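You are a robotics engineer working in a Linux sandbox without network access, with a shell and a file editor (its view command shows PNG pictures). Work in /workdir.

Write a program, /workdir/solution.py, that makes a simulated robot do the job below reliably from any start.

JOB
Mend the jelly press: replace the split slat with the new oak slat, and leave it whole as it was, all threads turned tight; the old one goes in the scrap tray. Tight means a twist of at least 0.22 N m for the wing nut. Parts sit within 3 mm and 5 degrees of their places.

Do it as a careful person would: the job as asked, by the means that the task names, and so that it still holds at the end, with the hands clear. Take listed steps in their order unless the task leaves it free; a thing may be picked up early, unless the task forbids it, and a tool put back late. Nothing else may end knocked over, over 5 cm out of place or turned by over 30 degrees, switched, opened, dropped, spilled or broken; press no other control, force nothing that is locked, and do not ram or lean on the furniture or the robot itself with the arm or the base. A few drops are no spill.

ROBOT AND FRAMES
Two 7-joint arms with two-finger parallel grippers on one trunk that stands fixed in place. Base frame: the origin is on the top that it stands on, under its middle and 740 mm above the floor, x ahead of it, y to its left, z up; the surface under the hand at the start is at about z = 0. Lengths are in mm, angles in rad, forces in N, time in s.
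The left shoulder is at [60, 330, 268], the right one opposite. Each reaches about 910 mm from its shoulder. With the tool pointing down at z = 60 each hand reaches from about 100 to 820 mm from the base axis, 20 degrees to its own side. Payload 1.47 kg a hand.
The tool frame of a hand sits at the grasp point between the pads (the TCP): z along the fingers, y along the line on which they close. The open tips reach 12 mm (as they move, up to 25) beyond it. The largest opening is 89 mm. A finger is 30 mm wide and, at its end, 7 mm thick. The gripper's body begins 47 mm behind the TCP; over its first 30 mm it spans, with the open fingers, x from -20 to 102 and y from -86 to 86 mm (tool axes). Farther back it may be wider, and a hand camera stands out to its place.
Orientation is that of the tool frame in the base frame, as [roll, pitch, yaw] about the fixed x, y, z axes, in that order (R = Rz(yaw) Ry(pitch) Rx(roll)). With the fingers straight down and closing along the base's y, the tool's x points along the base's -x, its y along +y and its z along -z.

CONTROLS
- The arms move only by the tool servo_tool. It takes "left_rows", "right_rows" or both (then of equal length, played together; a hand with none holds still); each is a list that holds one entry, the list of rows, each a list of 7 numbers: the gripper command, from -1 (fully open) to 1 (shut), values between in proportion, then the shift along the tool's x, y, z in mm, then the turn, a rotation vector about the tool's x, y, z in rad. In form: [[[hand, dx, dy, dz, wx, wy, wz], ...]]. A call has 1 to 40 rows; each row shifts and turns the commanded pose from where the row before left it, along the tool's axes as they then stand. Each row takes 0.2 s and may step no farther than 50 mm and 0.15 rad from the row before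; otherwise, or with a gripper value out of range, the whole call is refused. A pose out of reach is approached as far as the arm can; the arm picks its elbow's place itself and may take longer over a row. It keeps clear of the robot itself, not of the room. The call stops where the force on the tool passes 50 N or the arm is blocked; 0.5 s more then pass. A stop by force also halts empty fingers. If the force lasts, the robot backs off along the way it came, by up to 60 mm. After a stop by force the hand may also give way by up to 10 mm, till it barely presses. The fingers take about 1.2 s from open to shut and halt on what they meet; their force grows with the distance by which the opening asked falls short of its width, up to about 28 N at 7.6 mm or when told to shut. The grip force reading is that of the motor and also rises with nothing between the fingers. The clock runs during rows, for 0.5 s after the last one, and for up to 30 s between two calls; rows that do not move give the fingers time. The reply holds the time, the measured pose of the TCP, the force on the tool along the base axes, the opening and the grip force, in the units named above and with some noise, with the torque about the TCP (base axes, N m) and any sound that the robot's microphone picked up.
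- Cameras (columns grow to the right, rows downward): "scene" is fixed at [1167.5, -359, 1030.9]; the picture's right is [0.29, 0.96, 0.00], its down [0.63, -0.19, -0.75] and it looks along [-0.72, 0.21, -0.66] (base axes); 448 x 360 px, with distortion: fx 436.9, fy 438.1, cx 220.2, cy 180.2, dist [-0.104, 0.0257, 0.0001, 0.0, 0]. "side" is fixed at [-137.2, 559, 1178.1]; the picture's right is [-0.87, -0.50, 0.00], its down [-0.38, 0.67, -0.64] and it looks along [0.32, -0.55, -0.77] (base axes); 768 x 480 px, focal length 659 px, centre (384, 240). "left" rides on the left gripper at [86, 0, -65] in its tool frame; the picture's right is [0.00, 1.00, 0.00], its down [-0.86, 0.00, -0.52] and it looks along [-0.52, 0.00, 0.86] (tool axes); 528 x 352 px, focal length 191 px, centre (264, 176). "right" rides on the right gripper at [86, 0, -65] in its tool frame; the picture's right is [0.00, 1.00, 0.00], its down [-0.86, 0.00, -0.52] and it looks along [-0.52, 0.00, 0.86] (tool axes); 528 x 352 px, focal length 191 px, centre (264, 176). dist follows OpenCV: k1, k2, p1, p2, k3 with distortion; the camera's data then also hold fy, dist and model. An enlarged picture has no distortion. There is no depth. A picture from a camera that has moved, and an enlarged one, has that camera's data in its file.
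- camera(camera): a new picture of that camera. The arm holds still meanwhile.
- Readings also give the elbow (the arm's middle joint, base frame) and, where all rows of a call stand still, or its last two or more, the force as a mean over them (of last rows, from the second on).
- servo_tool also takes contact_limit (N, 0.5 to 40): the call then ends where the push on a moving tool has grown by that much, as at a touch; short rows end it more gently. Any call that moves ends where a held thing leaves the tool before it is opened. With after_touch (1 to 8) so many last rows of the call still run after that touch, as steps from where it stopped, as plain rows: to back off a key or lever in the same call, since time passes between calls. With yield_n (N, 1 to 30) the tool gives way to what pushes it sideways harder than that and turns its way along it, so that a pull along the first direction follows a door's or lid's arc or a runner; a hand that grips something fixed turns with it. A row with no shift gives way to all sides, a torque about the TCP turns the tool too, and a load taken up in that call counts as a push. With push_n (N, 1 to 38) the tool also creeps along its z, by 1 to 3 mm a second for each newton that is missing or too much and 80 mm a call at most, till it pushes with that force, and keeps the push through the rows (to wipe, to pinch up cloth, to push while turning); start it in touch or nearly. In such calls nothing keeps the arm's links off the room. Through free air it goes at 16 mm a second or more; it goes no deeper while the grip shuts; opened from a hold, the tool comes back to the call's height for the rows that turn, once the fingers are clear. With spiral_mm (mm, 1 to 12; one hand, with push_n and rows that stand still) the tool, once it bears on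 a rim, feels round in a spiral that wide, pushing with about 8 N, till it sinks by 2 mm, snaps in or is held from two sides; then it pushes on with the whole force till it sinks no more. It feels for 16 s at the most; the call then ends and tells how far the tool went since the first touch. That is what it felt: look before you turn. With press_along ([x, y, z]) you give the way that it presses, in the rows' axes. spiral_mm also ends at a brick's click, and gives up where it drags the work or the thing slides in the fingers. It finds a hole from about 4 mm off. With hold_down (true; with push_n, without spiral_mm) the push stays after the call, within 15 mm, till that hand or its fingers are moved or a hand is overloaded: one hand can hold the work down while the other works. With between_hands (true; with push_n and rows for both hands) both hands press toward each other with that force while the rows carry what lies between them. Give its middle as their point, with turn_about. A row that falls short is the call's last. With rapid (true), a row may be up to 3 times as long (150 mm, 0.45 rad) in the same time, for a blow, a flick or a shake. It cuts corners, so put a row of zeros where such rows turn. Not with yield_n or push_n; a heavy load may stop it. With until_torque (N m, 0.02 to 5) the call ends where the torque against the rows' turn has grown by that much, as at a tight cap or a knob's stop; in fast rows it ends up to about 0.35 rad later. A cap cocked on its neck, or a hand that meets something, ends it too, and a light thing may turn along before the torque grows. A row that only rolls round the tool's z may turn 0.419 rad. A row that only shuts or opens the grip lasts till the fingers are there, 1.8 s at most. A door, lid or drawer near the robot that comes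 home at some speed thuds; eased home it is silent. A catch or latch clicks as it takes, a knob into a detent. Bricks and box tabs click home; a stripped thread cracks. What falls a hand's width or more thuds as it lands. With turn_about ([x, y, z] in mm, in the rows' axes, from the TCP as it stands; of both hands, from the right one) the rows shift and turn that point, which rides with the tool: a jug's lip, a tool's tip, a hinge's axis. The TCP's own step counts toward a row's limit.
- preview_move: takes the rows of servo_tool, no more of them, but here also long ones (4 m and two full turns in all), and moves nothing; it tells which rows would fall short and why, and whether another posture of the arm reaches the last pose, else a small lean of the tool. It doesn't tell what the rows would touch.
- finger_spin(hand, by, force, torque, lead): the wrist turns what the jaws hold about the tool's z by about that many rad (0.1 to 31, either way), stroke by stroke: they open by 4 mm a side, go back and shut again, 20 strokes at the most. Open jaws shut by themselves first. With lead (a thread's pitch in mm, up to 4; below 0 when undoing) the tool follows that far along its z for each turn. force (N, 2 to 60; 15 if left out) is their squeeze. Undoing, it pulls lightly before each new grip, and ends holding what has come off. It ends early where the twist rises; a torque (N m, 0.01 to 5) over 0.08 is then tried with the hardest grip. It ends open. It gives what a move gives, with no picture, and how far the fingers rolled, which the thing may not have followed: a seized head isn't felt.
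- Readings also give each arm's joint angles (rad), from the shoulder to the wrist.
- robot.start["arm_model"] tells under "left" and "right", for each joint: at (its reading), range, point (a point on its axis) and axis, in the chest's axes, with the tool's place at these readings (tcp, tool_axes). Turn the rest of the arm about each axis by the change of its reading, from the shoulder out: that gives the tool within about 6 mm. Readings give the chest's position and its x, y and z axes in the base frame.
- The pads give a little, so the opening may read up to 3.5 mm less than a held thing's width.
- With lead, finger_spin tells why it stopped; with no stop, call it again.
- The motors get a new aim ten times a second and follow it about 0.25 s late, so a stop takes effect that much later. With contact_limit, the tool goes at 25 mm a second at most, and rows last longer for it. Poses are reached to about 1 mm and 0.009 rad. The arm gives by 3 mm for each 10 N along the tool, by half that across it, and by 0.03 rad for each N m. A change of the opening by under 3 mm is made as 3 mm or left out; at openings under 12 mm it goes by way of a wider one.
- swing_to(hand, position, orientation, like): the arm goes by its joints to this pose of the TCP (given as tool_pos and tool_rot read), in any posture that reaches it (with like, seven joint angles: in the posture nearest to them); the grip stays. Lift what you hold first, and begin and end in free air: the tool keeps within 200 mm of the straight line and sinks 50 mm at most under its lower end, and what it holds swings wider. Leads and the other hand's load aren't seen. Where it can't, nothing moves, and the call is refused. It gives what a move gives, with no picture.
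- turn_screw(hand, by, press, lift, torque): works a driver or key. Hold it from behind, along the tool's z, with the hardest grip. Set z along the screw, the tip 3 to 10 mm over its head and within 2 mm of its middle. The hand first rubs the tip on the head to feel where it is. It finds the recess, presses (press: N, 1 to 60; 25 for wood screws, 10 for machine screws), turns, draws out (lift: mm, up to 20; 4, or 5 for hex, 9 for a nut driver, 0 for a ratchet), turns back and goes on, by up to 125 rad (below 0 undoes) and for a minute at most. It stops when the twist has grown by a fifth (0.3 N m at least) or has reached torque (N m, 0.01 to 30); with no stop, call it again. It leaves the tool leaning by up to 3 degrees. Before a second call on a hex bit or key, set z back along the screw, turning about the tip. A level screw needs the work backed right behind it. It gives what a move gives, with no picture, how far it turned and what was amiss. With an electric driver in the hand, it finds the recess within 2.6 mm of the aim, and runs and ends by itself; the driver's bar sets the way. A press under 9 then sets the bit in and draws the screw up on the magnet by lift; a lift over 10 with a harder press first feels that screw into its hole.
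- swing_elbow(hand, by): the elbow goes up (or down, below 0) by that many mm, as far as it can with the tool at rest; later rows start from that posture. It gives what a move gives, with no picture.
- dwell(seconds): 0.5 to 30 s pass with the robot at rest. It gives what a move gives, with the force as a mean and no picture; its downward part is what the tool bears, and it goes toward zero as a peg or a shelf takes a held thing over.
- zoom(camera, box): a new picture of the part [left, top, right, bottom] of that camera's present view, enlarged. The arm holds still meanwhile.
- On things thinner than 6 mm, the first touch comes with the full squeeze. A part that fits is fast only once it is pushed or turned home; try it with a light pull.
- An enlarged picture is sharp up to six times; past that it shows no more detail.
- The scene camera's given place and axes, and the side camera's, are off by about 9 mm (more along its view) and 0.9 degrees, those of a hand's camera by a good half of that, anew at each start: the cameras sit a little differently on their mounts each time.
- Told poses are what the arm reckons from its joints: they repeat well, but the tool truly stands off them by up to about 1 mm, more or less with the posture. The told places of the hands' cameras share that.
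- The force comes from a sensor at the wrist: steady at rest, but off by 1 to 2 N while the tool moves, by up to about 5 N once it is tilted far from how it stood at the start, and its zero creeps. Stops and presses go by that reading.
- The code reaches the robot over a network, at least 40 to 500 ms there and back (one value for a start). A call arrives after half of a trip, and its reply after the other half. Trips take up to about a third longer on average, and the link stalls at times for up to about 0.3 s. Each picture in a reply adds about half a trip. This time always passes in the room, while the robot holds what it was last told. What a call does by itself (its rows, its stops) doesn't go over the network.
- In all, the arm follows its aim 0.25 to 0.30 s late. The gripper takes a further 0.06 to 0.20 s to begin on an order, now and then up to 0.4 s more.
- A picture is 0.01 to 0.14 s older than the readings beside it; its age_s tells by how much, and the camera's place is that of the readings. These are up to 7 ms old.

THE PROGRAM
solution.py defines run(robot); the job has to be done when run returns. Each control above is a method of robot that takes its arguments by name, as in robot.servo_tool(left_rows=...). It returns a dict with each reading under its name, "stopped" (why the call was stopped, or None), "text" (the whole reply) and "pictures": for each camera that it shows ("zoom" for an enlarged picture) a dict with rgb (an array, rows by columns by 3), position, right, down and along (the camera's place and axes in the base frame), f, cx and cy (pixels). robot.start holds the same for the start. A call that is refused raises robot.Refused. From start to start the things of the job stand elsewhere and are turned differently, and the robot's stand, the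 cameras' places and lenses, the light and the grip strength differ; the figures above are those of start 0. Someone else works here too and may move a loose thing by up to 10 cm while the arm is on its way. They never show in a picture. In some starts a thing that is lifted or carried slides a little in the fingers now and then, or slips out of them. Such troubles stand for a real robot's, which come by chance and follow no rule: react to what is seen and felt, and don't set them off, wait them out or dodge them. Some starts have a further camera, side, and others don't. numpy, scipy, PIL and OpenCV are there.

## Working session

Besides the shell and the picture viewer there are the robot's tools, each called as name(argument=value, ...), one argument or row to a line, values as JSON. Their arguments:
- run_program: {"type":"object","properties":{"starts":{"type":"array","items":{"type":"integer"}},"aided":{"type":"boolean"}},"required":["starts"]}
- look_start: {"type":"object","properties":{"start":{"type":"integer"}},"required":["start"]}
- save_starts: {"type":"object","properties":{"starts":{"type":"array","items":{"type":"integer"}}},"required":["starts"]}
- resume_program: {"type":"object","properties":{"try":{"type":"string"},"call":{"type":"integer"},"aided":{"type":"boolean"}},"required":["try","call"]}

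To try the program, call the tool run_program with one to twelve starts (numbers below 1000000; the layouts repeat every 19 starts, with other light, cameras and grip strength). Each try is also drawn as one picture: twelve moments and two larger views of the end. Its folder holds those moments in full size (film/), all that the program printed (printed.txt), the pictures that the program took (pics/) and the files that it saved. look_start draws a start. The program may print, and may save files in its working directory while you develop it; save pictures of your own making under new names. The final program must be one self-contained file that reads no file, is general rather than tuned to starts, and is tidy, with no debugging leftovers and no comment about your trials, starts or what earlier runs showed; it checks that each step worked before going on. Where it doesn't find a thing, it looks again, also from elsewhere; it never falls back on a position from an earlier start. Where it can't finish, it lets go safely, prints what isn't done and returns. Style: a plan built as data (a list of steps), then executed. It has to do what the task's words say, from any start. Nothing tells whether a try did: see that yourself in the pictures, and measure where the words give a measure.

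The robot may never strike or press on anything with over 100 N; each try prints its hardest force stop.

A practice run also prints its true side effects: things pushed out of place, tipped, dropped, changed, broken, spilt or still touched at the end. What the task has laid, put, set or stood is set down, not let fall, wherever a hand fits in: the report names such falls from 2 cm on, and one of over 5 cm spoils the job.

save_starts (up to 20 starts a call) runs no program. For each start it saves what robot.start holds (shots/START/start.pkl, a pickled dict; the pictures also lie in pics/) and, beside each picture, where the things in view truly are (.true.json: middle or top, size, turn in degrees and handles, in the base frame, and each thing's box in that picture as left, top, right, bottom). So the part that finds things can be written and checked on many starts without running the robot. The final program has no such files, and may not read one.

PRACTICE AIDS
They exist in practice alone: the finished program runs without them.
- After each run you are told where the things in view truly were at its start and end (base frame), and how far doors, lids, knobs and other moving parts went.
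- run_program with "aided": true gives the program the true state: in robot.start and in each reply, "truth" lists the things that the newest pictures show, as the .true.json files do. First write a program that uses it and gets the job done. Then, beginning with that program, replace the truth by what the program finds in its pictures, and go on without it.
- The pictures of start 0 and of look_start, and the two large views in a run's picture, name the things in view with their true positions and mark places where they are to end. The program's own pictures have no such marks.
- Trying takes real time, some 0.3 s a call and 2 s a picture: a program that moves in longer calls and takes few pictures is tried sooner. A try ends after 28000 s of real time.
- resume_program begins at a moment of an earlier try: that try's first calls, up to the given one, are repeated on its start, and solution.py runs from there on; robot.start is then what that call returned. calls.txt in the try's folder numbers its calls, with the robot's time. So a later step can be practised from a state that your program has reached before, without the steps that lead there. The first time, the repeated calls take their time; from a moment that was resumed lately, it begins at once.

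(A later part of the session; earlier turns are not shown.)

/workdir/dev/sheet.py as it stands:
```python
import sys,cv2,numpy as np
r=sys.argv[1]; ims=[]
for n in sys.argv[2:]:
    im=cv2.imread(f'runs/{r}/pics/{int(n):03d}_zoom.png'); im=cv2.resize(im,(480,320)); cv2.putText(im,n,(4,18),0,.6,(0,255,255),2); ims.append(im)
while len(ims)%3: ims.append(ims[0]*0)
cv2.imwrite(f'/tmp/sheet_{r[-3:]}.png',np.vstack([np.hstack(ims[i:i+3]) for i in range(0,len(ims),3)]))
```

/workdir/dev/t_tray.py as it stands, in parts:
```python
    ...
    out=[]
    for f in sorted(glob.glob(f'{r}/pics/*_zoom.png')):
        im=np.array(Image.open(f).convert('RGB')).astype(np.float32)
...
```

run_program(
  starts=[272,273,274,275,276,277,278,279,280,281,282,283],
)

```text
start 272: the program ran to its end; ended at 1155 s after 659 calls; force stops 0; side effects: none; picture: runs/063_start272/film.png
truly, at the start (base frame, mm): jelly press base middle [237.0, -73.0, 109.0], turned -87.0 degrees; oak slat middle [205.0, -235.0, 52.0], turned -90.0 degrees; oak slat middle [201.0, -101.0, 68.0], turned -51.0 degrees; oak slat middle [225.0, -117.0, 68.0], turned -15.0 degrees; oak slat middle [249.0, -28.0, 68.0], turned 165.0 degrees; oak slat middle [221.0, -30.0, 68.0], turned -159.0 degrees; oak slat middle [198.0, -47.0, 68.0], turned -123.0 degrees; cage hoop middle [237.0, -73.0, 104.0], turned -87.0 degrees; filling collar middle [237.0, -73.0, 123.0], turned -87.0 degrees; press yoke middle [237.0, -73.0, 183.0], turned -87.0 degrees; wing nut middle [233.0, 14.0, 202.0], turned -87.0 degrees; wing nut middle [241.0, -159.0, 202.0], turned -87.0 degrees; split slat middle [191.0, -75.0, 68.0], turned -87.0 degrees; scrap tray inside top [317.0, -297.0, 16.0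], turned -90.0 degrees
truly, at the end (base frame, mm): jelly press base middle [238.0, -71.0, 109.0], turned -87.0 degrees; oak slat middle [192.0, -73.0, 68.0], turned -87.0 degrees; oak slat middle [202.0, -100.0, 68.0], turned -51.0 degrees; oak slat middle [254.0, -114.0, 68.0], turned 21.0 degrees; oak slat middle [250.0, -26.0, 68.0], turned 164.0 degrees; oak slat middle [222.0, -28.0, 68.0], turned -159.0 degrees; oak slat middle [199.0, -46.0, 68.0], turned -123.0 degrees; cage hoop middle [238.0, -70.0, 104.0], turned -87.0 degrees; filling collar middle [238.0, -71.0, 123.0], turned -86.0 degrees; press yoke middle [238.0, -70.0, 183.0], turned -87.0 degrees; wing nut middle [234.0, 16.0, 202.0], turned 115.0 degrees; wing nut middle [242.0, -158.0, 202.0], turned 95.0 degrees; split slat middle [317.0, -296.0, 27.0], turned 28.0 degrees; scrap tray inside top [317.0, -297.0, 16.0], turned -90.0 degrees; press board middle [265.0, -35.0, 14.0], turned -90.0 degrees; scrap tray middle [317.0, -297.0, 25.0], turned -90.0 degrees

start 273: the program ran to its end; ended at 1095 s after 671 calls; force stops 0; side effects: none; picture: runs/063_start273/film.png
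truly, at the start (base frame, mm): jelly press base middle [371.0, 90.0, 109.0], turned -77.0 degrees; oak slat middle [274.0, -224.0, 52.0], turned -96.0 degrees; oak slat middle [341.0, 56.0, 68.0], turned -41.0 degrees; oak slat middle [367.0, 45.0, 68.0], turned -5.0 degrees; oak slat middle [395.0, 51.0, 68.0], turned 31.0 degrees; oak slat middle [414.0, 72.0, 68.0], turned 67.0 degrees; oak slat middle [416.0, 101.0, 68.0], turned 103.0 degrees; oak slat middle [402.0, 125.0, 68.0], turned 139.0 degrees; oak slat middle [375.0, 136.0, 68.0], turned 175.0 degrees; oak slat middle [348.0, 130.0, 68.0], turned -149.0 degrees; oak slat middle [329.0, 108.0, 68.0], turned -113.0 degrees; cage hoop middle [371.0, 90.0, 104.0], turned -77.0 degrees; filling collar middle [371.0, 90.0, 123.0], turned -77.0 degrees; press yoke middle [371.0, 90.0, 183.0], turned -77.0 degrees; wing nut middle [352.0, 175.0, 202.0], turned -77.0 degrees; wing nut middle [391.0, 6.0, 202.0], turned -77.0 degrees
truly, at the end (base frame, mm): jelly press base middle [371.0, 90.0, 109.0], turned -77.0 degrees; oak slat middle [326.0, 80.0, 68.0], turned -77.0 degrees; oak slat middle [341.0, 56.0, 68.0], turned -41.0 degrees; oak slat middle [367.0, 45.0, 68.0], turned -5.0 degrees; oak slat middle [395.0, 51.0, 68.0], turned 31.0 degrees; oak slat middle [413.0, 72.0, 68.0], turned 67.0 degrees; oak slat middle [416.0, 100.0, 68.0], turned 103.0 degrees; oak slat middle [401.0, 125.0, 68.0], turned 139.0 degrees; oak slat middle [375.0, 136.0, 68.0], turned 175.0 degrees; oak slat middle [348.0, 130.0, 68.0], turned -149.0 degrees; oak slat middle [329.0, 108.0, 68.0], turned -113.0 degrees; cage hoop middle [371.0, 91.0, 104.0], turned -76.0 degrees; filling collar middle [372.0, 90.0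, 123.0], turned -76.0 degrees; press yoke middle [372.0, 90.0, 183.0], turned -77.0 degrees; wing nut middle [352.0, 175.0, 202.0], turned -64.0 degrees; wing nut middle [390.0, 5.0, 202.0], turned 93.0 degrees
first wing nut: the first wing nut was not where it had been

start 274: the program ran to its end; ended at 1116 s after 728 calls; force stops 0; side effects: none; picture: runs/063_start274/film.png
truly, at the start (base frame, mm): jelly press base middle [289.0, 125.0, 109.0], turned -119.0 degrees; oak slat middle [202.0, -123.0, 52.0], turned -99.0 degrees; oak slat middle [281.0, 80.0, 68.0], turned -11.0 degrees; oak slat middle [309.0, 84.0, 68.0], turned 25.0 degrees; oak slat middle [329.0, 103.0, 68.0], turned 61.0 degrees; oak slat middle [335.0, 131.0, 68.0], turned 97.0 degrees; oak slat middle [322.0, 157.0, 68.0], turned 133.0 degrees; oak slat middle [269.0, 167.0, 68.0], turned -155.0 degrees; cage hoop middle [289.0, 125.0, 104.0], turned -119.0 degrees; filling collar middle [289.0, 125.0, 123.0], turned -119.0 degrees; press yoke middle [289.0, 125.0, 183.0], turned -119.0 degrees; wing nut middle [331.0, 202.0, 202.0], turned -119.0 degrees; wing nut middle [247.0, 49.0, 202.0], turned -119.0 degrees; scrap tray inside top [309.0, -110.0, 16.0], turned -145.0 degrees
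truly, at the end (base frame, mm): jelly press base middle [289.0, 124.0, 109.0], turned -119.0 degrees; oak slat middle [248.0, 146.0, 68.0], turned -119.0 degrees; oak slat middle [255.0, 92.0, 68.0], turned -47.0 degrees; oak slat middle [281.0, 79.0, 68.0], turned -11.0 degrees; oak slat middle [309.0, 82.0, 68.0], turned 25.0 degrees; oak slat middle [329.0, 102.0, 68.0], turned 61.0 degrees; oak slat middle [335.0, 130.0, 68.0], turned 97.0 degrees; oak slat middle [323.0, 156.0, 68.0], turned 133.0 degrees; oak slat middle [269.0, 166.0, 68.0], turned -155.0 degrees; cage hoop middle [289.0, 125.0, 104.0], turned -122.0 degrees; filling collar middle [291.0, 125.0, 123.0], turned -118.0 degrees; press yoke middle [289.0, 124.0, 183.0], turned -118.0 degrees; wing nut middle [331.0, 200.0, 202.0], turned 115.0 degrees; wing nut middle [247.0, 48.0, 202.0], turned -62.0 degrees; split slat middle [309.0, -115.0, 27.0], turned -30.0 degrees; scrap tray inside top [309.0, -111.0, 16.0], turned -145.0 degrees
second wing nut: it slipped out of the fingers

start 275: the program ran to its end; ended at 1127 s after 655 calls; force stops 0; side effects: none; picture: runs/063_start275/film.png
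truly, at the start (base frame, mm): jelly press base middle [294.0, 107.0, 109.0], turned -113.0 degrees; oak slat middle [251.0, -208.0, 52.0], turned -85.0 degrees; oak slat middle [250.0, 96.0, 68.0], turned -77.0 degrees; oak slat middle [264.0, 72.0, 68.0], turned -41.0 degrees; oak slat middle [291.0, 61.0, 68.0], turned -5.0 degrees; oak slat middle [318.0, 68.0, 68.0], turned 31.0 degrees; oak slat middle [337.0, 89.0, 68.0], turned 67.0 degrees; oak slat middle [339.0, 117.0, 68.0], turned 103.0 degrees; oak slat middle [298.0, 153.0, 68.0], turned 175.0 degrees; oak slat middle [271.0, 146.0, 68.0], turned -149.0 degrees; cage hoop middle [294.0, 107.0, 104.0], turned -113.0 degrees; filling collar middle [294.0, 107.0, 123.0], turned -113.0 degrees; press yoke middle [294.0, 107.0, 183.0], turned -113.0 degrees; wing nut middle [328.0, 187.0, 202.0], turned -113.0 degrees; wing nut middle [261.0, 27.0, 202.0], turned -113.0 degrees; split slat middle [252.0, 125.0, 68.0], turned -113.0 degrees
truly, at the end (base frame, mm): jelly press base middle [296.0, 107.0, 109.0], turned -113.0 degrees; oak slat middle [253.0, 125.0, 68.0], turned -113.0 degrees; oak slat middle [251.0, 97.0, 68.0], turned -77.0 degrees; oak slat middle [266.0, 72.0, 68.0], turned -41.0 degrees; oak slat middle [292.0, 61.0, 68.0], turned -5.0 degrees; oak slat middle [319.0, 68.0, 68.0], turned 31.0 degrees; oak slat middle [338.0, 89.0, 68.0], turned 67.0 degrees; oak slat middle [340.0, 118.0, 68.0], turned 103.0 degrees; oak slat middle [300.0, 153.0, 68.0], turned 175.0 degrees; oak slat middle [272.0, 147.0, 68.0], turned -149.0 degrees; cage hoop middle [296.0, 108.0, 104.0], turned -113.0 degrees; filling collar middle [296.0, 107.0, 123.0], turned -111.0 degrees; press yoke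 middle [297.0, 108.0, 183.0], turned -113.0 degrees; wing nut middle [330.0, 187.0, 202.0], turned 118.0 degrees; wing nut middle [262.0, 27.0, 202.0], turned 112.0 degrees; split slat middle [385.0, -144.0, 27.0], turned -144.0 degrees

start 276: the program ran to its end; ended at 1002 s after 665 calls; force stops 0; side effects: none; picture: runs/063_start276/film.png
truly, at the start (base frame, mm): jelly press base middle [228.0, -81.0, 109.0], turned -65.0 degrees; oak slat middle [222.0, -375.0, 52.0], turned -87.0 degrees; oak slat middle [205.0, -121.0, 68.0], turned -29.0 degrees; oak slat middle [233.0, -127.0, 68.0], turned 7.0 degrees; oak slat middle [259.0, -115.0, 68.0], turned 43.0 degrees; oak slat middle [273.0, -90.0, 68.0], turned 79.0 degrees; oak slat middle [270.0, -62.0, 68.0], turned 115.0 degrees; oak slat middle [251.0, -41.0, 68.0], turned 151.0 degrees; oak slat middle [223.0, -35.0, 68.0], turned -173.0 degrees; oak slat middle [197.0, -47.0, 68.0], turned -137.0 degrees; oak slat middle [183.0, -72.0, 68.0], turned -101.0 degrees; cage hoop middle [228.0, -81.0, 104.0], turned -65.0 degrees; filling collar middle [228.0, -81.0, 123.0], turned -65.0 degrees; press yoke middle [228.0, -81.0, 183.0], turned -65.0 degrees; wing nut middle [192.0, -2.0, 202.0], turned -65.0 degrees; wing nut middle [264.0, -160.0, 202.0], turned -65.0 degrees
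truly, at the end (base frame, mm): jelly press base middle [229.0, -79.0, 109.0], turned -66.0 degrees; oak slat middle [187.0, -98.0, 68.0], turned -65.0 degrees; oak slat middle [234.0, -125.0, 68.0], turned 6.0 degrees; oak slat middle [260.0, -113.0, 68.0], turned 42.0 degrees; oak slat middle [274.0, -88.0, 68.0], turned 78.0 degrees; oak slat middle [271.0, -60.0, 68.0], turned 114.0 degrees; oak slat middle [252.0, -39.0, 68.0], turned 150.0 degrees; oak slat middle [224.0, -33.0, 68.0], turned -173.0 degrees; oak slat middle [198.0, -45.0, 68.0], turned -138.0 degrees; oak slat middle [184.0, -70.0, 68.0], turned -102.0 degrees; cage hoop middle [229.0, -79.0, 104.0], turned -65.0 degrees; filling collar middle [230.0, -78.0, 123.0], turned -65.0 degrees; press yoke middle [229.0, -79.0, 183.0], turned -66.0 degrees; wing nut middle [193.0, 0.0, 202.0], turned 118.0 degrees; wing nut middle [265.0, -158.0, 202.0], turned 92.0 degrees; split slat middle [333.0, -351.0, 27.0], turned 54.0 degrees

start 277: the program ran to its end; ended at 1127 s after 643 calls; force stops 0; side effects: none; picture: runs/063_start277/film.png
truly, at the start (base frame, mm): jelly press base middle [349.0, -18.0, 109.0], turned -72.0 degrees; oak slat middle [310.0, -172.0, 52.0], turned -90.0 degrees; oak slat middle [321.0, -55.0, 68.0], turned -36.0 degrees; oak slat middle [348.0, -64.0, 68.0], turned 0.0 degrees; oak slat middle [392.0, -33.0, 68.0], turned 72.0 degrees; oak slat middle [392.0, -4.0, 68.0], turned 108.0 degrees; oak slat middle [376.0, 19.0, 68.0], turned 144.0 degrees; oak slat middle [349.0, 28.0, 68.0], turned 180.0 degrees; oak slat middle [322.0, 19.0, 68.0], turned -144.0 degrees; oak slat middle [305.0, -4.0, 68.0], turned -108.0 degrees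; cage hoop middle [349.0, -18.0, 104.0], turned -72.0 degrees; filling collar middle [349.0, -18.0, 123.0], turned -72.0 degrees; press yoke middle [349.0, -18.0, 183.0], turned -72.0 degrees; wing nut middle [322.0, 65.0, 202.0], turned -72.0 degrees; wing nut middle [375.0, -101.0, 202.0], turned -72.0 degrees; split slat middle [305.0, -32.0, 68.0], turned -72.0 degrees
truly, at the end (base frame, mm): jelly press base middle [348.0, -19.0, 109.0], turned -73.0 degrees; oak slat middle [304.0, -32.0, 68.0], turned -73.0 degrees; oak slat middle [392.0, -33.0, 68.0], turned 72.0 degrees; oak slat middle [392.0, -5.0, 68.0], turned 107.0 degrees; oak slat middle [376.0, 18.0, 68.0], turned 143.0 degrees; oak slat middle [349.0, 27.0, 68.0], turned 179.0 degrees; oak slat middle [322.0, 19.0, 68.0], turned -144.0 degrees; oak slat middle [305.0, -4.0, 68.0], turned -109.0 degrees; cage hoop middle [349.0, -18.0, 104.0], turned -72.0 degrees; filling collar middle [349.0, -19.0, 123.0], turned -72.0 degrees; press yoke middle [349.0, -19.0, 183.0], turned -73.0 degrees; wing nut middle [322.0, 64.0, 202.0], turned 111.0 degrees; wing nut middle [374.0, -102.0, 202.0], turned -95.0 degrees; split slat middle [422.0, -233.0, 27.0], turned 36.0 degrees; scrap tray inside top [422.0, -233.0, 16.0], turned -90.0 degrees; press board middle [369.0, 28.0, 14.0], turned -90.0 degrees

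start 278: the program ran to its end; ended at 1019 s after 652 calls; force stops 0; side effects: none; picture: runs/063_start278/film.png
truly, at the start (base frame, mm): jelly press base middle [275.0, 24.0, 109.0], turned -76.0 degrees; oak slat middle [271.0, -263.0, 52.0], turned -85.0 degrees; oak slat middle [246.0, -11.0, 68.0], turned -40.0 degrees; oak slat middle [272.0, -22.0, 68.0], turned -4.0 degrees; oak slat middle [300.0, -15.0, 68.0], turned 32.0 degrees; oak slat middle [320.0, 35.0, 68.0], turned 104.0 degrees; oak slat middle [278.0, 70.0, 68.0], turned 176.0 degrees; oak slat middle [251.0, 63.0, 68.0], turned -148.0 degrees; oak slat middle [232.0, 41.0, 68.0], turned -112.0 degrees; cage hoop middle [275.0, 24.0, 104.0], turned -76.0 degrees; filling collar middle [275.0, 24.0, 123.0], turned -76.0 degrees; press yoke middle [275.0, 24.0, 183.0], turned -76.0 degrees; wing nut middle [254.0, 108.0, 202.0], turned -76.0 degrees; wing nut middle [296.0, -60.0, 202.0], turned -76.0 degrees; split slat middle [230.0, 13.0, 68.0], turned -76.0 degrees; scrap tray inside top [372.0, -231.0, 16.0], turned 154.0 degrees
truly, at the end (base frame, mm): jelly press base middle [275.0, 23.0, 109.0], turned -76.0 degrees; oak slat middle [231.0, 13.0, 68.0], turned -76.0 degrees; oak slat middle [246.0, -12.0, 68.0], turned -40.0 degrees; oak slat middle [272.0, -22.0, 68.0], turned -4.0 degrees; oak slat middle [299.0, -16.0, 68.0], turned 32.0 degrees; oak slat middle [320.0, 34.0, 68.0], turned 104.0 degrees; oak slat middle [278.0, 69.0, 68.0], turned 176.0 degrees; oak slat middle [251.0, 63.0, 68.0], turned -148.0 degrees; oak slat middle [233.0, 41.0, 68.0], turned -112.0 degrees; cage hoop middle [276.0, 24.0, 104.0], turned -76.0 degrees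; filling collar middle [277.0, 23.0, 123.0], turned -77.0 degrees; press yoke middle [275.0, 24.0, 183.0], turned -76.0 degrees; wing nut middle [254.0, 108.0, 202.0], turned 119.0 degrees; wing nut middle [296.0, -61.0, 202.0], turned 99.0 degrees; split slat middle [373.0, -231.0, 27.0], turned -15.0 degrees; scrap tray inside top [373.0, -230.0, 16.0], turned 154.0 degrees

start 279: the program ran to its end; ended at 1218 s after 633 calls; force stops 0; side effects: none; picture: runs/063_start279/film.png
truly, at the start (base frame, mm): jelly press base middle [316.0, 100.0, 109.0], turned -94.0 degrees; oak slat middle [274.0, -272.0, 52.0], turned -93.0 degrees; oak slat middle [277.0, 75.0, 68.0], turned -58.0 degrees; oak slat middle [333.0, 143.0, 68.0], turned 158.0 degrees; oak slat middle [305.0, 145.0, 68.0], turned -166.0 degrees; oak slat middle [281.0, 129.0, 68.0], turned -130.0 degrees; cage hoop middle [316.0, 100.0, 104.0], turned -94.0 degrees; filling collar middle [316.0, 100.0, 123.0], turned -94.0 degrees; press yoke middle [316.0, 100.0, 183.0], turned -94.0 degrees; wing nut middle [322.0, 187.0, 202.0], turned -94.0 degrees; wing nut middle [310.0, 13.0, 202.0], turned -94.0 degrees; split slat middle [270.0, 103.0, 68.0], turned -94.0 degrees; scrap tray inside top [367.0, -232.0, 16.0], turned 79.0 degrees
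truly, at the end (base frame, mm): jelly press base middle [315.0, 98.0, 109.0], turned -94.0 degrees; oak slat middle [269.0, 101.0, 68.0], turned -94.0 degrees; oak slat middle [276.0, 74.0, 68.0], turned -58.0 degrees; oak slat middle [332.0, 141.0, 68.0], turned 158.0 degrees; oak slat middle [304.0, 143.0, 68.0], turned -166.0 degrees; oak slat middle [280.0, 128.0, 68.0], turned -130.0 degrees; cage hoop middle [315.0, 99.0, 104.0], turned -95.0 degrees; filling collar middle [316.0, 98.0, 123.0], turned -92.0 degrees; press yoke middle [315.0, 98.0, 183.0], turned -94.0 degrees; wing nut middle [321.0, 185.0, 202.0], turned -66.0 degrees; wing nut middle [309.0, 11.0, 202.0], turned -72.0 degrees; split slat middle [367.0, -230.0, 27.0], turned -45.0 degrees; scrap tray inside top [367.0, -232.0, 16.0], turned 79.0 degrees; press board middle [343.0, -75.0, 14.0], turned -93.0 degrees

start 280: the program ran to its end; ended at 1049 s after 549 calls; force stops 0; side effects: none; picture: runs/063_start280/film.png
truly, at the start (base frame, mm): jelly press base middle [306.0, 51.0, 109.0], turned -82.0 degrees; oak slat middle [273.0, -217.0, 52.0], turned -88.0 degrees; oak slat middle [273.0, 18.0, 68.0], turned -46.0 degrees; oak slat middle [298.0, 5.0, 68.0], turned -10.0 degrees; oak slat middle [347.0, 29.0, 68.0], turned 62.0 degrees; oak slat middle [351.0, 57.0, 68.0], turned 98.0 degrees; oak slat middle [339.0, 83.0, 68.0], turned 134.0 degrees; oak slat middle [313.0, 96.0, 68.0], turned 170.0 degrees; oak slat middle [265.0, 72.0, 68.0], turned -118.0 degrees; cage hoop middle [306.0, 51.0, 104.0], turned -82.0 degrees; filling collar middle [306.0, 51.0, 123.0], turned -82.0 degrees; press yoke middle [306.0, 51.0, 183.0], turned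 -82.0 degrees; wing nut middle [293.0, 137.0, 202.0], turned -82.0 degrees; wing nut middle [319.0, -36.0, 202.0], turned -82.0 degrees; split slat middle [260.0, 44.0, 68.0], turned -82.0 degrees; scrap tray inside top [379.0, -145.0, 16.0], turned 85.0 degrees
truly, at the end (base frame, mm): jelly press base middle [306.0, 52.0, 109.0], turned -82.0 degrees; oak slat middle [273.0, -217.0, 52.0], turned -88.0 degrees; oak slat middle [273.0, 19.0, 68.0], turned -46.0 degrees; oak slat middle [298.0, 6.0, 68.0], turned -10.0 degrees; oak slat middle [326.0, 10.0, 68.0], turned 26.0 degrees; oak slat middle [347.0, 30.0, 68.0], turned 62.0 degrees; oak slat middle [351.0, 58.0, 68.0], turned 98.0 degrees; oak slat middle [339.0, 84.0, 68.0], turned 134.0 degrees; oak slat middle [313.0, 97.0, 68.0], turned 170.0 degrees; oak slat middle [285.0, 93.0, 68.0], turned -154.0 degrees; oak slat middle [265.0, 73.0, 68.0], turned -118.0 degrees; cage hoop middle [232.0, -474.0, 9.0], turned 9.0 degrees; filling collar middle [349.0, -410.0, 18.0], turned -81.0 degrees; press yoke middle [261.0, 212.0, 70.0], turned -111.0 degrees; wing nut middle [393.0, 168.0, 23.0], turned 97.0 degrees; wing nut middle [230.0, -109.0, 23.0], turned -114.0 degrees
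split slat: it slipped out of the fingers
split slat: the split slat was not where it had been
split slat: the fingers met something beside the split slat
split slat: something stood in the way
split slat: something stood in the way
split slat: something stood in the way
split slat: something stood in the way
split slat: something stood in the way
Stopped: the split slat could not be brought. Not done: lay the split slat in the scrap tray; put in the new slat; put the hoop back; put the collar back; put the yoke back; screw the second wing nut on tight; screw the first wing nut on tight; look the press over

start 281: the program ran to its end; ended at 1020 s after 647 calls; force stops 0; side effects: none; picture: runs/063_start281/film.png
truly, at the start (base frame, mm): jelly press base middle [318.0, 62.0, 109.0], turned -143.0 degrees; oak slat middle [244.0, -305.0, 52.0], turned -91.0 degrees; oak slat middle [274.0, 47.0, 68.0], turned -71.0 degrees; oak slat middle [291.0, 24.0, 68.0], turned -35.0 degrees; oak slat middle [319.0, 16.0, 68.0], turned 1.0 degrees; oak slat middle [345.0, 25.0, 68.0], turned 37.0 degrees; oak slat middle [362.0, 49.0, 68.0], turned 73.0 degrees; oak slat middle [361.0, 77.0, 68.0], turned 109.0 degrees; oak slat middle [344.0, 100.0, 68.0], turned 145.0 degrees; cage hoop middle [318.0, 62.0, 104.0], turned -143.0 degrees; filling collar middle [318.0, 62.0, 123.0], turned -143.0 degrees; press yoke middle [318.0, 62.0, 183.0], turned -143.0 degrees; wing nut middle [387.0, 114.0, 202.0], turned -143.0 degrees; wing nut middle [248.0, 10.0, 202.0], turned -143.0 degrees; scrap tray inside top [354.0, -291.0, 16.0], turned -92.0 degrees
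truly, at the end (base frame, mm): jelly press base middle [318.0, 62.0, 109.0], turned -143.0 degrees; oak slat middle [290.0, 98.0, 68.0], turned -143.0 degrees; oak slat middle [275.0, 47.0, 68.0], turned -71.0 degrees; oak slat middle [291.0, 24.0, 68.0], turned -35.0 degrees; oak slat middle [319.0, 16.0, 68.0], turned 1.0 degrees; oak slat middle [345.0, 25.0, 68.0], turned 37.0 degrees; oak slat middle [362.0, 48.0, 68.0], turned 73.0 degrees; oak slat middle [362.0, 76.0, 68.0], turned 109.0 degrees; oak slat middle [345.0, 99.0, 68.0], turned 145.0 degrees; cage hoop middle [318.0, 62.0, 104.0], turned -143.0 degrees; filling collar middle [317.0, 61.0, 123.0], turned -158.0 degrees; press yoke middle [318.0, 61.0, 183.0], turned -143.0 degrees; wing nut middle [388.0, 114.0, 202.0], turned -71.0 degrees; wing nut middle [248.0, 9.0, 202.0], turned -67.0 degrees; split slat middle [357.0, -291.0, 27.0], turned -105.0 degrees; scrap tray inside top [354.0, -291.0, 16.0], turned -92.0 degrees

start 282: the program ran to its end; ended at 1167 s after 656 calls; force stops 0; side effects: none; picture: runs/063_start282/film.png
truly, at the start (base frame, mm): jelly press base middle [391.0, -127.0, 109.0], turned -101.0 degrees; oak slat middle [328.0, -351.0, 52.0], turned -90.0 degrees; oak slat middle [350.0, -146.0, 68.0], turned -65.0 degrees; oak slat middle [369.0, -167.0, 68.0], turned -29.0 degrees; oak slat middle [397.0, -172.0, 68.0], turned 7.0 degrees; oak slat middle [423.0, -161.0, 68.0], turned 43.0 degrees; oak slat middle [436.0, -136.0, 68.0], turned 79.0 degrees; oak slat middle [433.0, -107.0, 68.0], turned 115.0 degrees; oak slat middle [414.0, -87.0, 68.0], turned 151.0 degrees; oak slat middle [386.0, -81.0, 68.0], turned -173.0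 degrees; oak slat middle [360.0, -93.0, 68.0], turned -137.0 degrees; cage hoop middle [391.0, -127.0, 104.0], turned -101.0 degrees; filling collar middle [391.0, -127.0, 123.0], turned -101.0 degrees; press yoke middle [391.0, -127.0, 183.0], turned -101.0 degrees; wing nut middle [408.0, -41.0, 202.0], turned -101.0 degrees; wing nut middle [374.0, -212.0, 202.0], turned -101.0 degrees
truly, at the end (base frame, mm): jelly press base middle [390.0, -128.0, 109.0], turned -101.0 degrees; oak slat middle [346.0, -119.0, 68.0], turned -101.0 degrees; oak slat middle [349.0, -147.0, 68.0], turned -66.0 degrees; oak slat middle [395.0, -174.0, 68.0], turned 6.0 degrees; oak slat middle [421.0, -162.0, 68.0], turned 43.0 degrees; oak slat middle [436.0, -137.0, 68.0], turned 79.0 degrees; oak slat middle [432.0, -109.0, 68.0], turned 115.0 degrees; oak slat middle [413.0, -88.0, 68.0], turned 151.0 degrees; oak slat middle [385.0, -82.0, 68.0], turned -174.0 degrees; oak slat middle [359.0, -94.0, 68.0], turned -137.0 degrees; cage hoop middle [390.0, -128.0, 104.0], turned -102.0 degrees; filling collar middle [391.0, -128.0, 123.0], turned -102.0 degrees; press yoke middle [391.0, -129.0, 183.0], turned -102.0 degrees; wing nut middle [408.0, -43.0, 202.0], turned -86.0 degrees; wing nut middle [373.0, -213.0, 202.0], turned -107.0 degrees; split slat middle [432.0, -330.0, 27.0], turned 162.0 degrees
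first wing nut: the first wing nut was not where it had been

start 283: the program ran to its end; ended at 1347 s after 658 calls; force stops 0; side effects: none; picture: runs/063_start283/film.png
truly, at the start (base frame, mm): jelly press base middle [299.0, 126.0, 109.0], turned -114.0 degrees; oak slat middle [203.0, -156.0, 52.0], turned -93.0 degrees; oak slat middle [254.0, 116.0, 68.0], turned -78.0 degrees; oak slat middle [269.0, 92.0, 68.0], turned -42.0 degrees; oak slat middle [295.0, 80.0, 68.0], turned -6.0 degrees; oak slat middle [323.0, 86.0, 68.0], turned 30.0 degrees; oak slat middle [304.0, 172.0, 68.0], turned 174.0 degrees; oak slat middle [276.0, 166.0, 68.0], turned -150.0 degrees; cage hoop middle [299.0, 126.0, 104.0], turned -114.0 degrees; filling collar middle [299.0, 126.0, 123.0], turned -114.0 degrees; press yoke middle [299.0, 126.0, 183.0], turned -114.0 degrees; wing nut middle [334.0, 206.0, 202.0], turned -114.0 degrees; wing nut middle [264.0, 46.0, 202.0], turned -114.0 degrees; split slat middle [257.0, 145.0, 68.0], turned -114.0 degrees; scrap tray inside top [312.0, -224.0, 16.0], turned -93.0 degrees; press leaflet middle [531.0, -294.0, 133.0], turned -90.0 degrees
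truly, at the end (base frame, mm): jelly press base middle [299.0, 127.0, 109.0], turned -114.0 degrees; oak slat middle [257.0, 146.0, 68.0], turned -114.0 degrees; oak slat middle [254.0, 118.0, 68.0], turned -78.0 degrees; oak slat middle [269.0, 93.0, 68.0], turned -42.0 degrees; oak slat middle [304.0, 173.0, 68.0], turned 174.0 degrees; oak slat middle [276.0, 167.0, 68.0], turned -150.0 degrees; cage hoop middle [300.0, 128.0, 104.0], turned -96.0 degrees; filling collar middle [301.0, 127.0, 123.0], turned -110.0 degrees; press yoke middle [301.0, 128.0, 183.0], turned -114.0 degrees; wing nut middle [335.0, 207.0, 202.0], turned 126.0 degrees; wing nut middle [264.0, 48.0, 202.0], turned 112.0 degrees; split slat middle [313.0, -222.0, 27.0], turned -154.0 degrees; scrap tray inside top [312.0, -224.0, 16.0], turned -93.0 degrees; press board middle [274.0, 40.0, 14.0], turned -93.0 degrees
```

View /workdir/runs/063_start280/film.png

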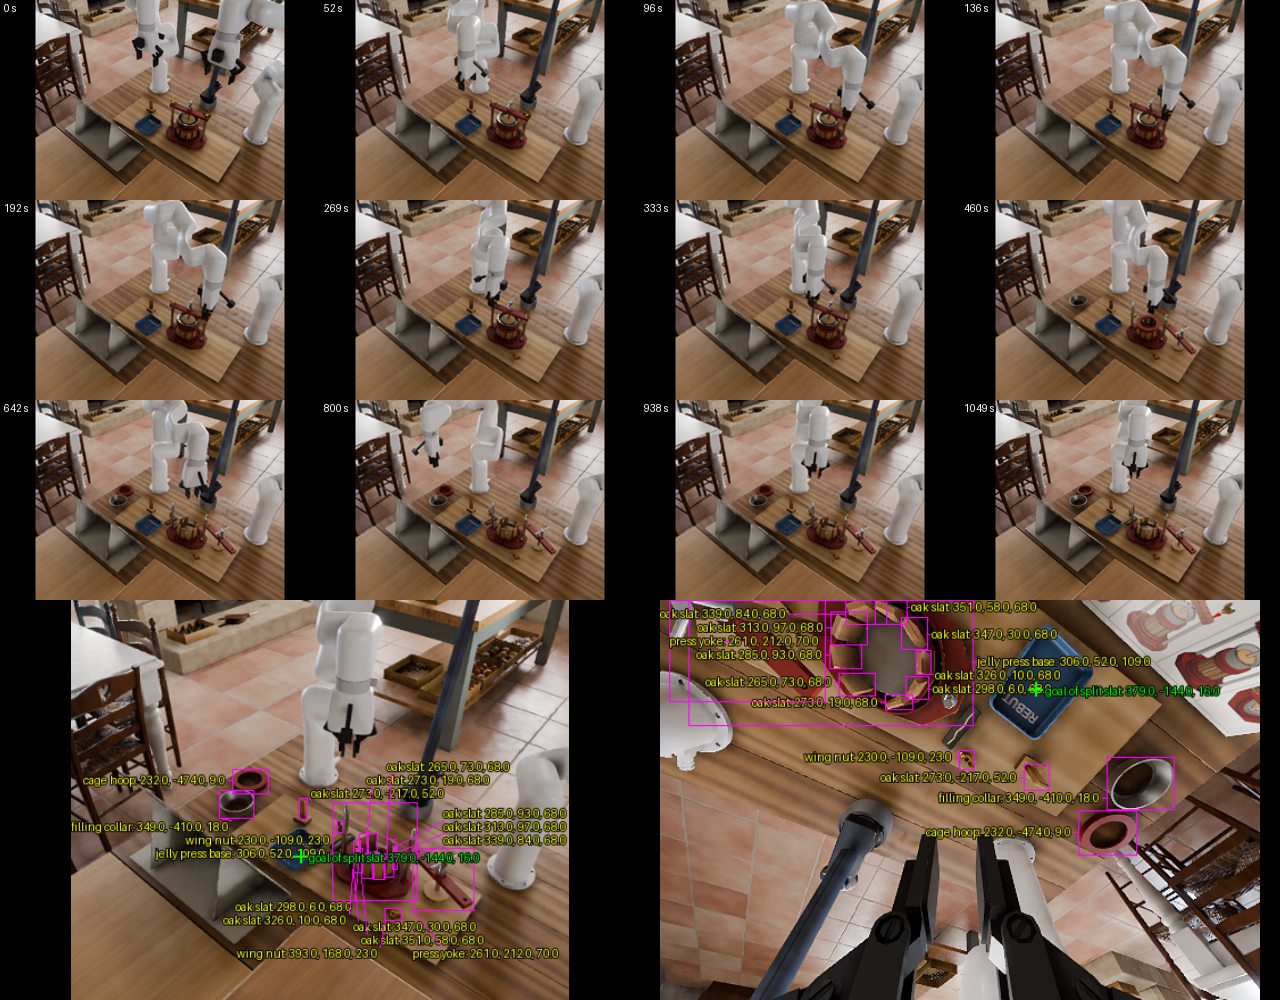

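```bash
cd /workdir && ls runs/063_start280/pics | grep png | tr '\n' ' ' | sed 's/_zoom.png//g'; echo; python dev/t_tray.py runs/063_start273; sed -n 290,400p runs/063_start280/calls.txt | awk '{printf "%s:%s:%s ", $1,$2,substr($4,1,4)}'
```

```text
000_left.png 000_right.png 000_scene.png 000_side.png 005_right.png 008_right.png 011 013 016 018 022_right.png 026_right.png 029 031 034 040 144 153 157 246 255 260 268 276 281 290 298 304 313 322 325 330 340 342 344 346 348 351 353 355 357 359 361 363 365 368 370 372 383 388 391 393 395 398 400 402 404 406 408 410 412 414 416 419 421 423 434 436 438 440 442 447 455 457 459 461 463 465 467 469 472 474 476 478 485 487 489 491 493 496 498 500 502 504 506 508 515 518 520 522 524 526 528 530 532 534 536 538 546 548 550 552 554 556 558 560 562 564 566 568 576 578 580 582 584 586 588 590 592 594 596 598 
runs/063_start273 [('029', 25, 0, 0), ('031', 34, 0, 0), ('337', 9, 0, 0), ('350', 748, 551, 434), ('352', 954, 729, 603)]
290:509.9:serv 291:512.2:serv 292:513.8:serv 293:516.0:serv 294:518.6:serv 295:520.0:serv 296:520.9:serv 297:523.1:serv 298:523.3:zoom 299:527.0:serv 300:527.2:zoom 301:529.6:serv 302:530.0:zoom 303:531.5:serv 304:531.7:zoom 305:537.0:serv 306:537.2:zoom 307:547.4:serv 308:547.6:zoom 309:551.3:serv 310:551.5:zoom 311:558.0:serv 312:558.2:zoom 313:561.2:serv 314:561.4:zoom 315:563.7:serv 316:563.9:zoom 317:565.4:serv 318:565.6:zoom 319:569.9:serv 320:570.1:zoom 321:575.6:serv 322:575.9:zoom 323:578.2:serv 324:578.4:zoom 325:584.7:serv 326:584.9:zoom 327:588.4:serv 328:588.6:zoom 329:590.1:serv 330:593.5:serv 331:599.2:serv 332:602.9:serv 333:604.1:serv 334:608.6:serv 335:609.6:serv 336:610.9:serv 337:614.9:serv 338:615.1:zoom 339:615.6:prev 340:617.0:serv 341:621.8:serv 342:625.7:serv 343:625.9:zoom 344:628.4:serv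 345:631.8:serv 346:632.0:zoom 347:635.7:serv 348:635.9:zoom 349:638.6:serv 350:638.9:zoom 351:641.6:serv 352:641.8:zoom 353:644.8:serv 354:645.0:zoom 355:647.3:serv 356:647.5:zoom 357:649.0:serv 358:649.2:zoom 359:653.6:serv 360:653.8:zoom 361:659.3:serv 362:659.5:zoom 363:661.9:serv 364:662.1:zoom 365:668.4:serv 366:668.6:zoom 367:672.1:serv 368:672.5:zoom 369:674.2:serv 370:674.4:zoom 371:679.6:serv 372:679.8:zoom 373:694.0:serv 374:694.2:zoom 375:697.9:serv 376:698.1:zoom 377:704.6:serv 378:707.5:serv 379:712.3:serv 380:717.7:serv 381:719.0:serv 382:723.5:serv 383:724.5:serv 384:726.0:serv 385:729.0:serv 386:729.2:zoom 387:730.9:serv 388:731.1:zoom 389:736.5:serv 390:736.7:zoom 391:748.3:serv 392:748.5:zoom 393:752.2:serv 394:752.4:zoom 395:756.3:prev 396:759.3:serv 397:762.8:serv 398:763.0:zoom 399:764.1:serv 400:765.0:serv 
```

```bash
cd /workdir && python dev/sheet.py 063_start280 340 346 348 383 388 395 398 434 440 442 447 455 459 485 487
```

```text
(no output)
```

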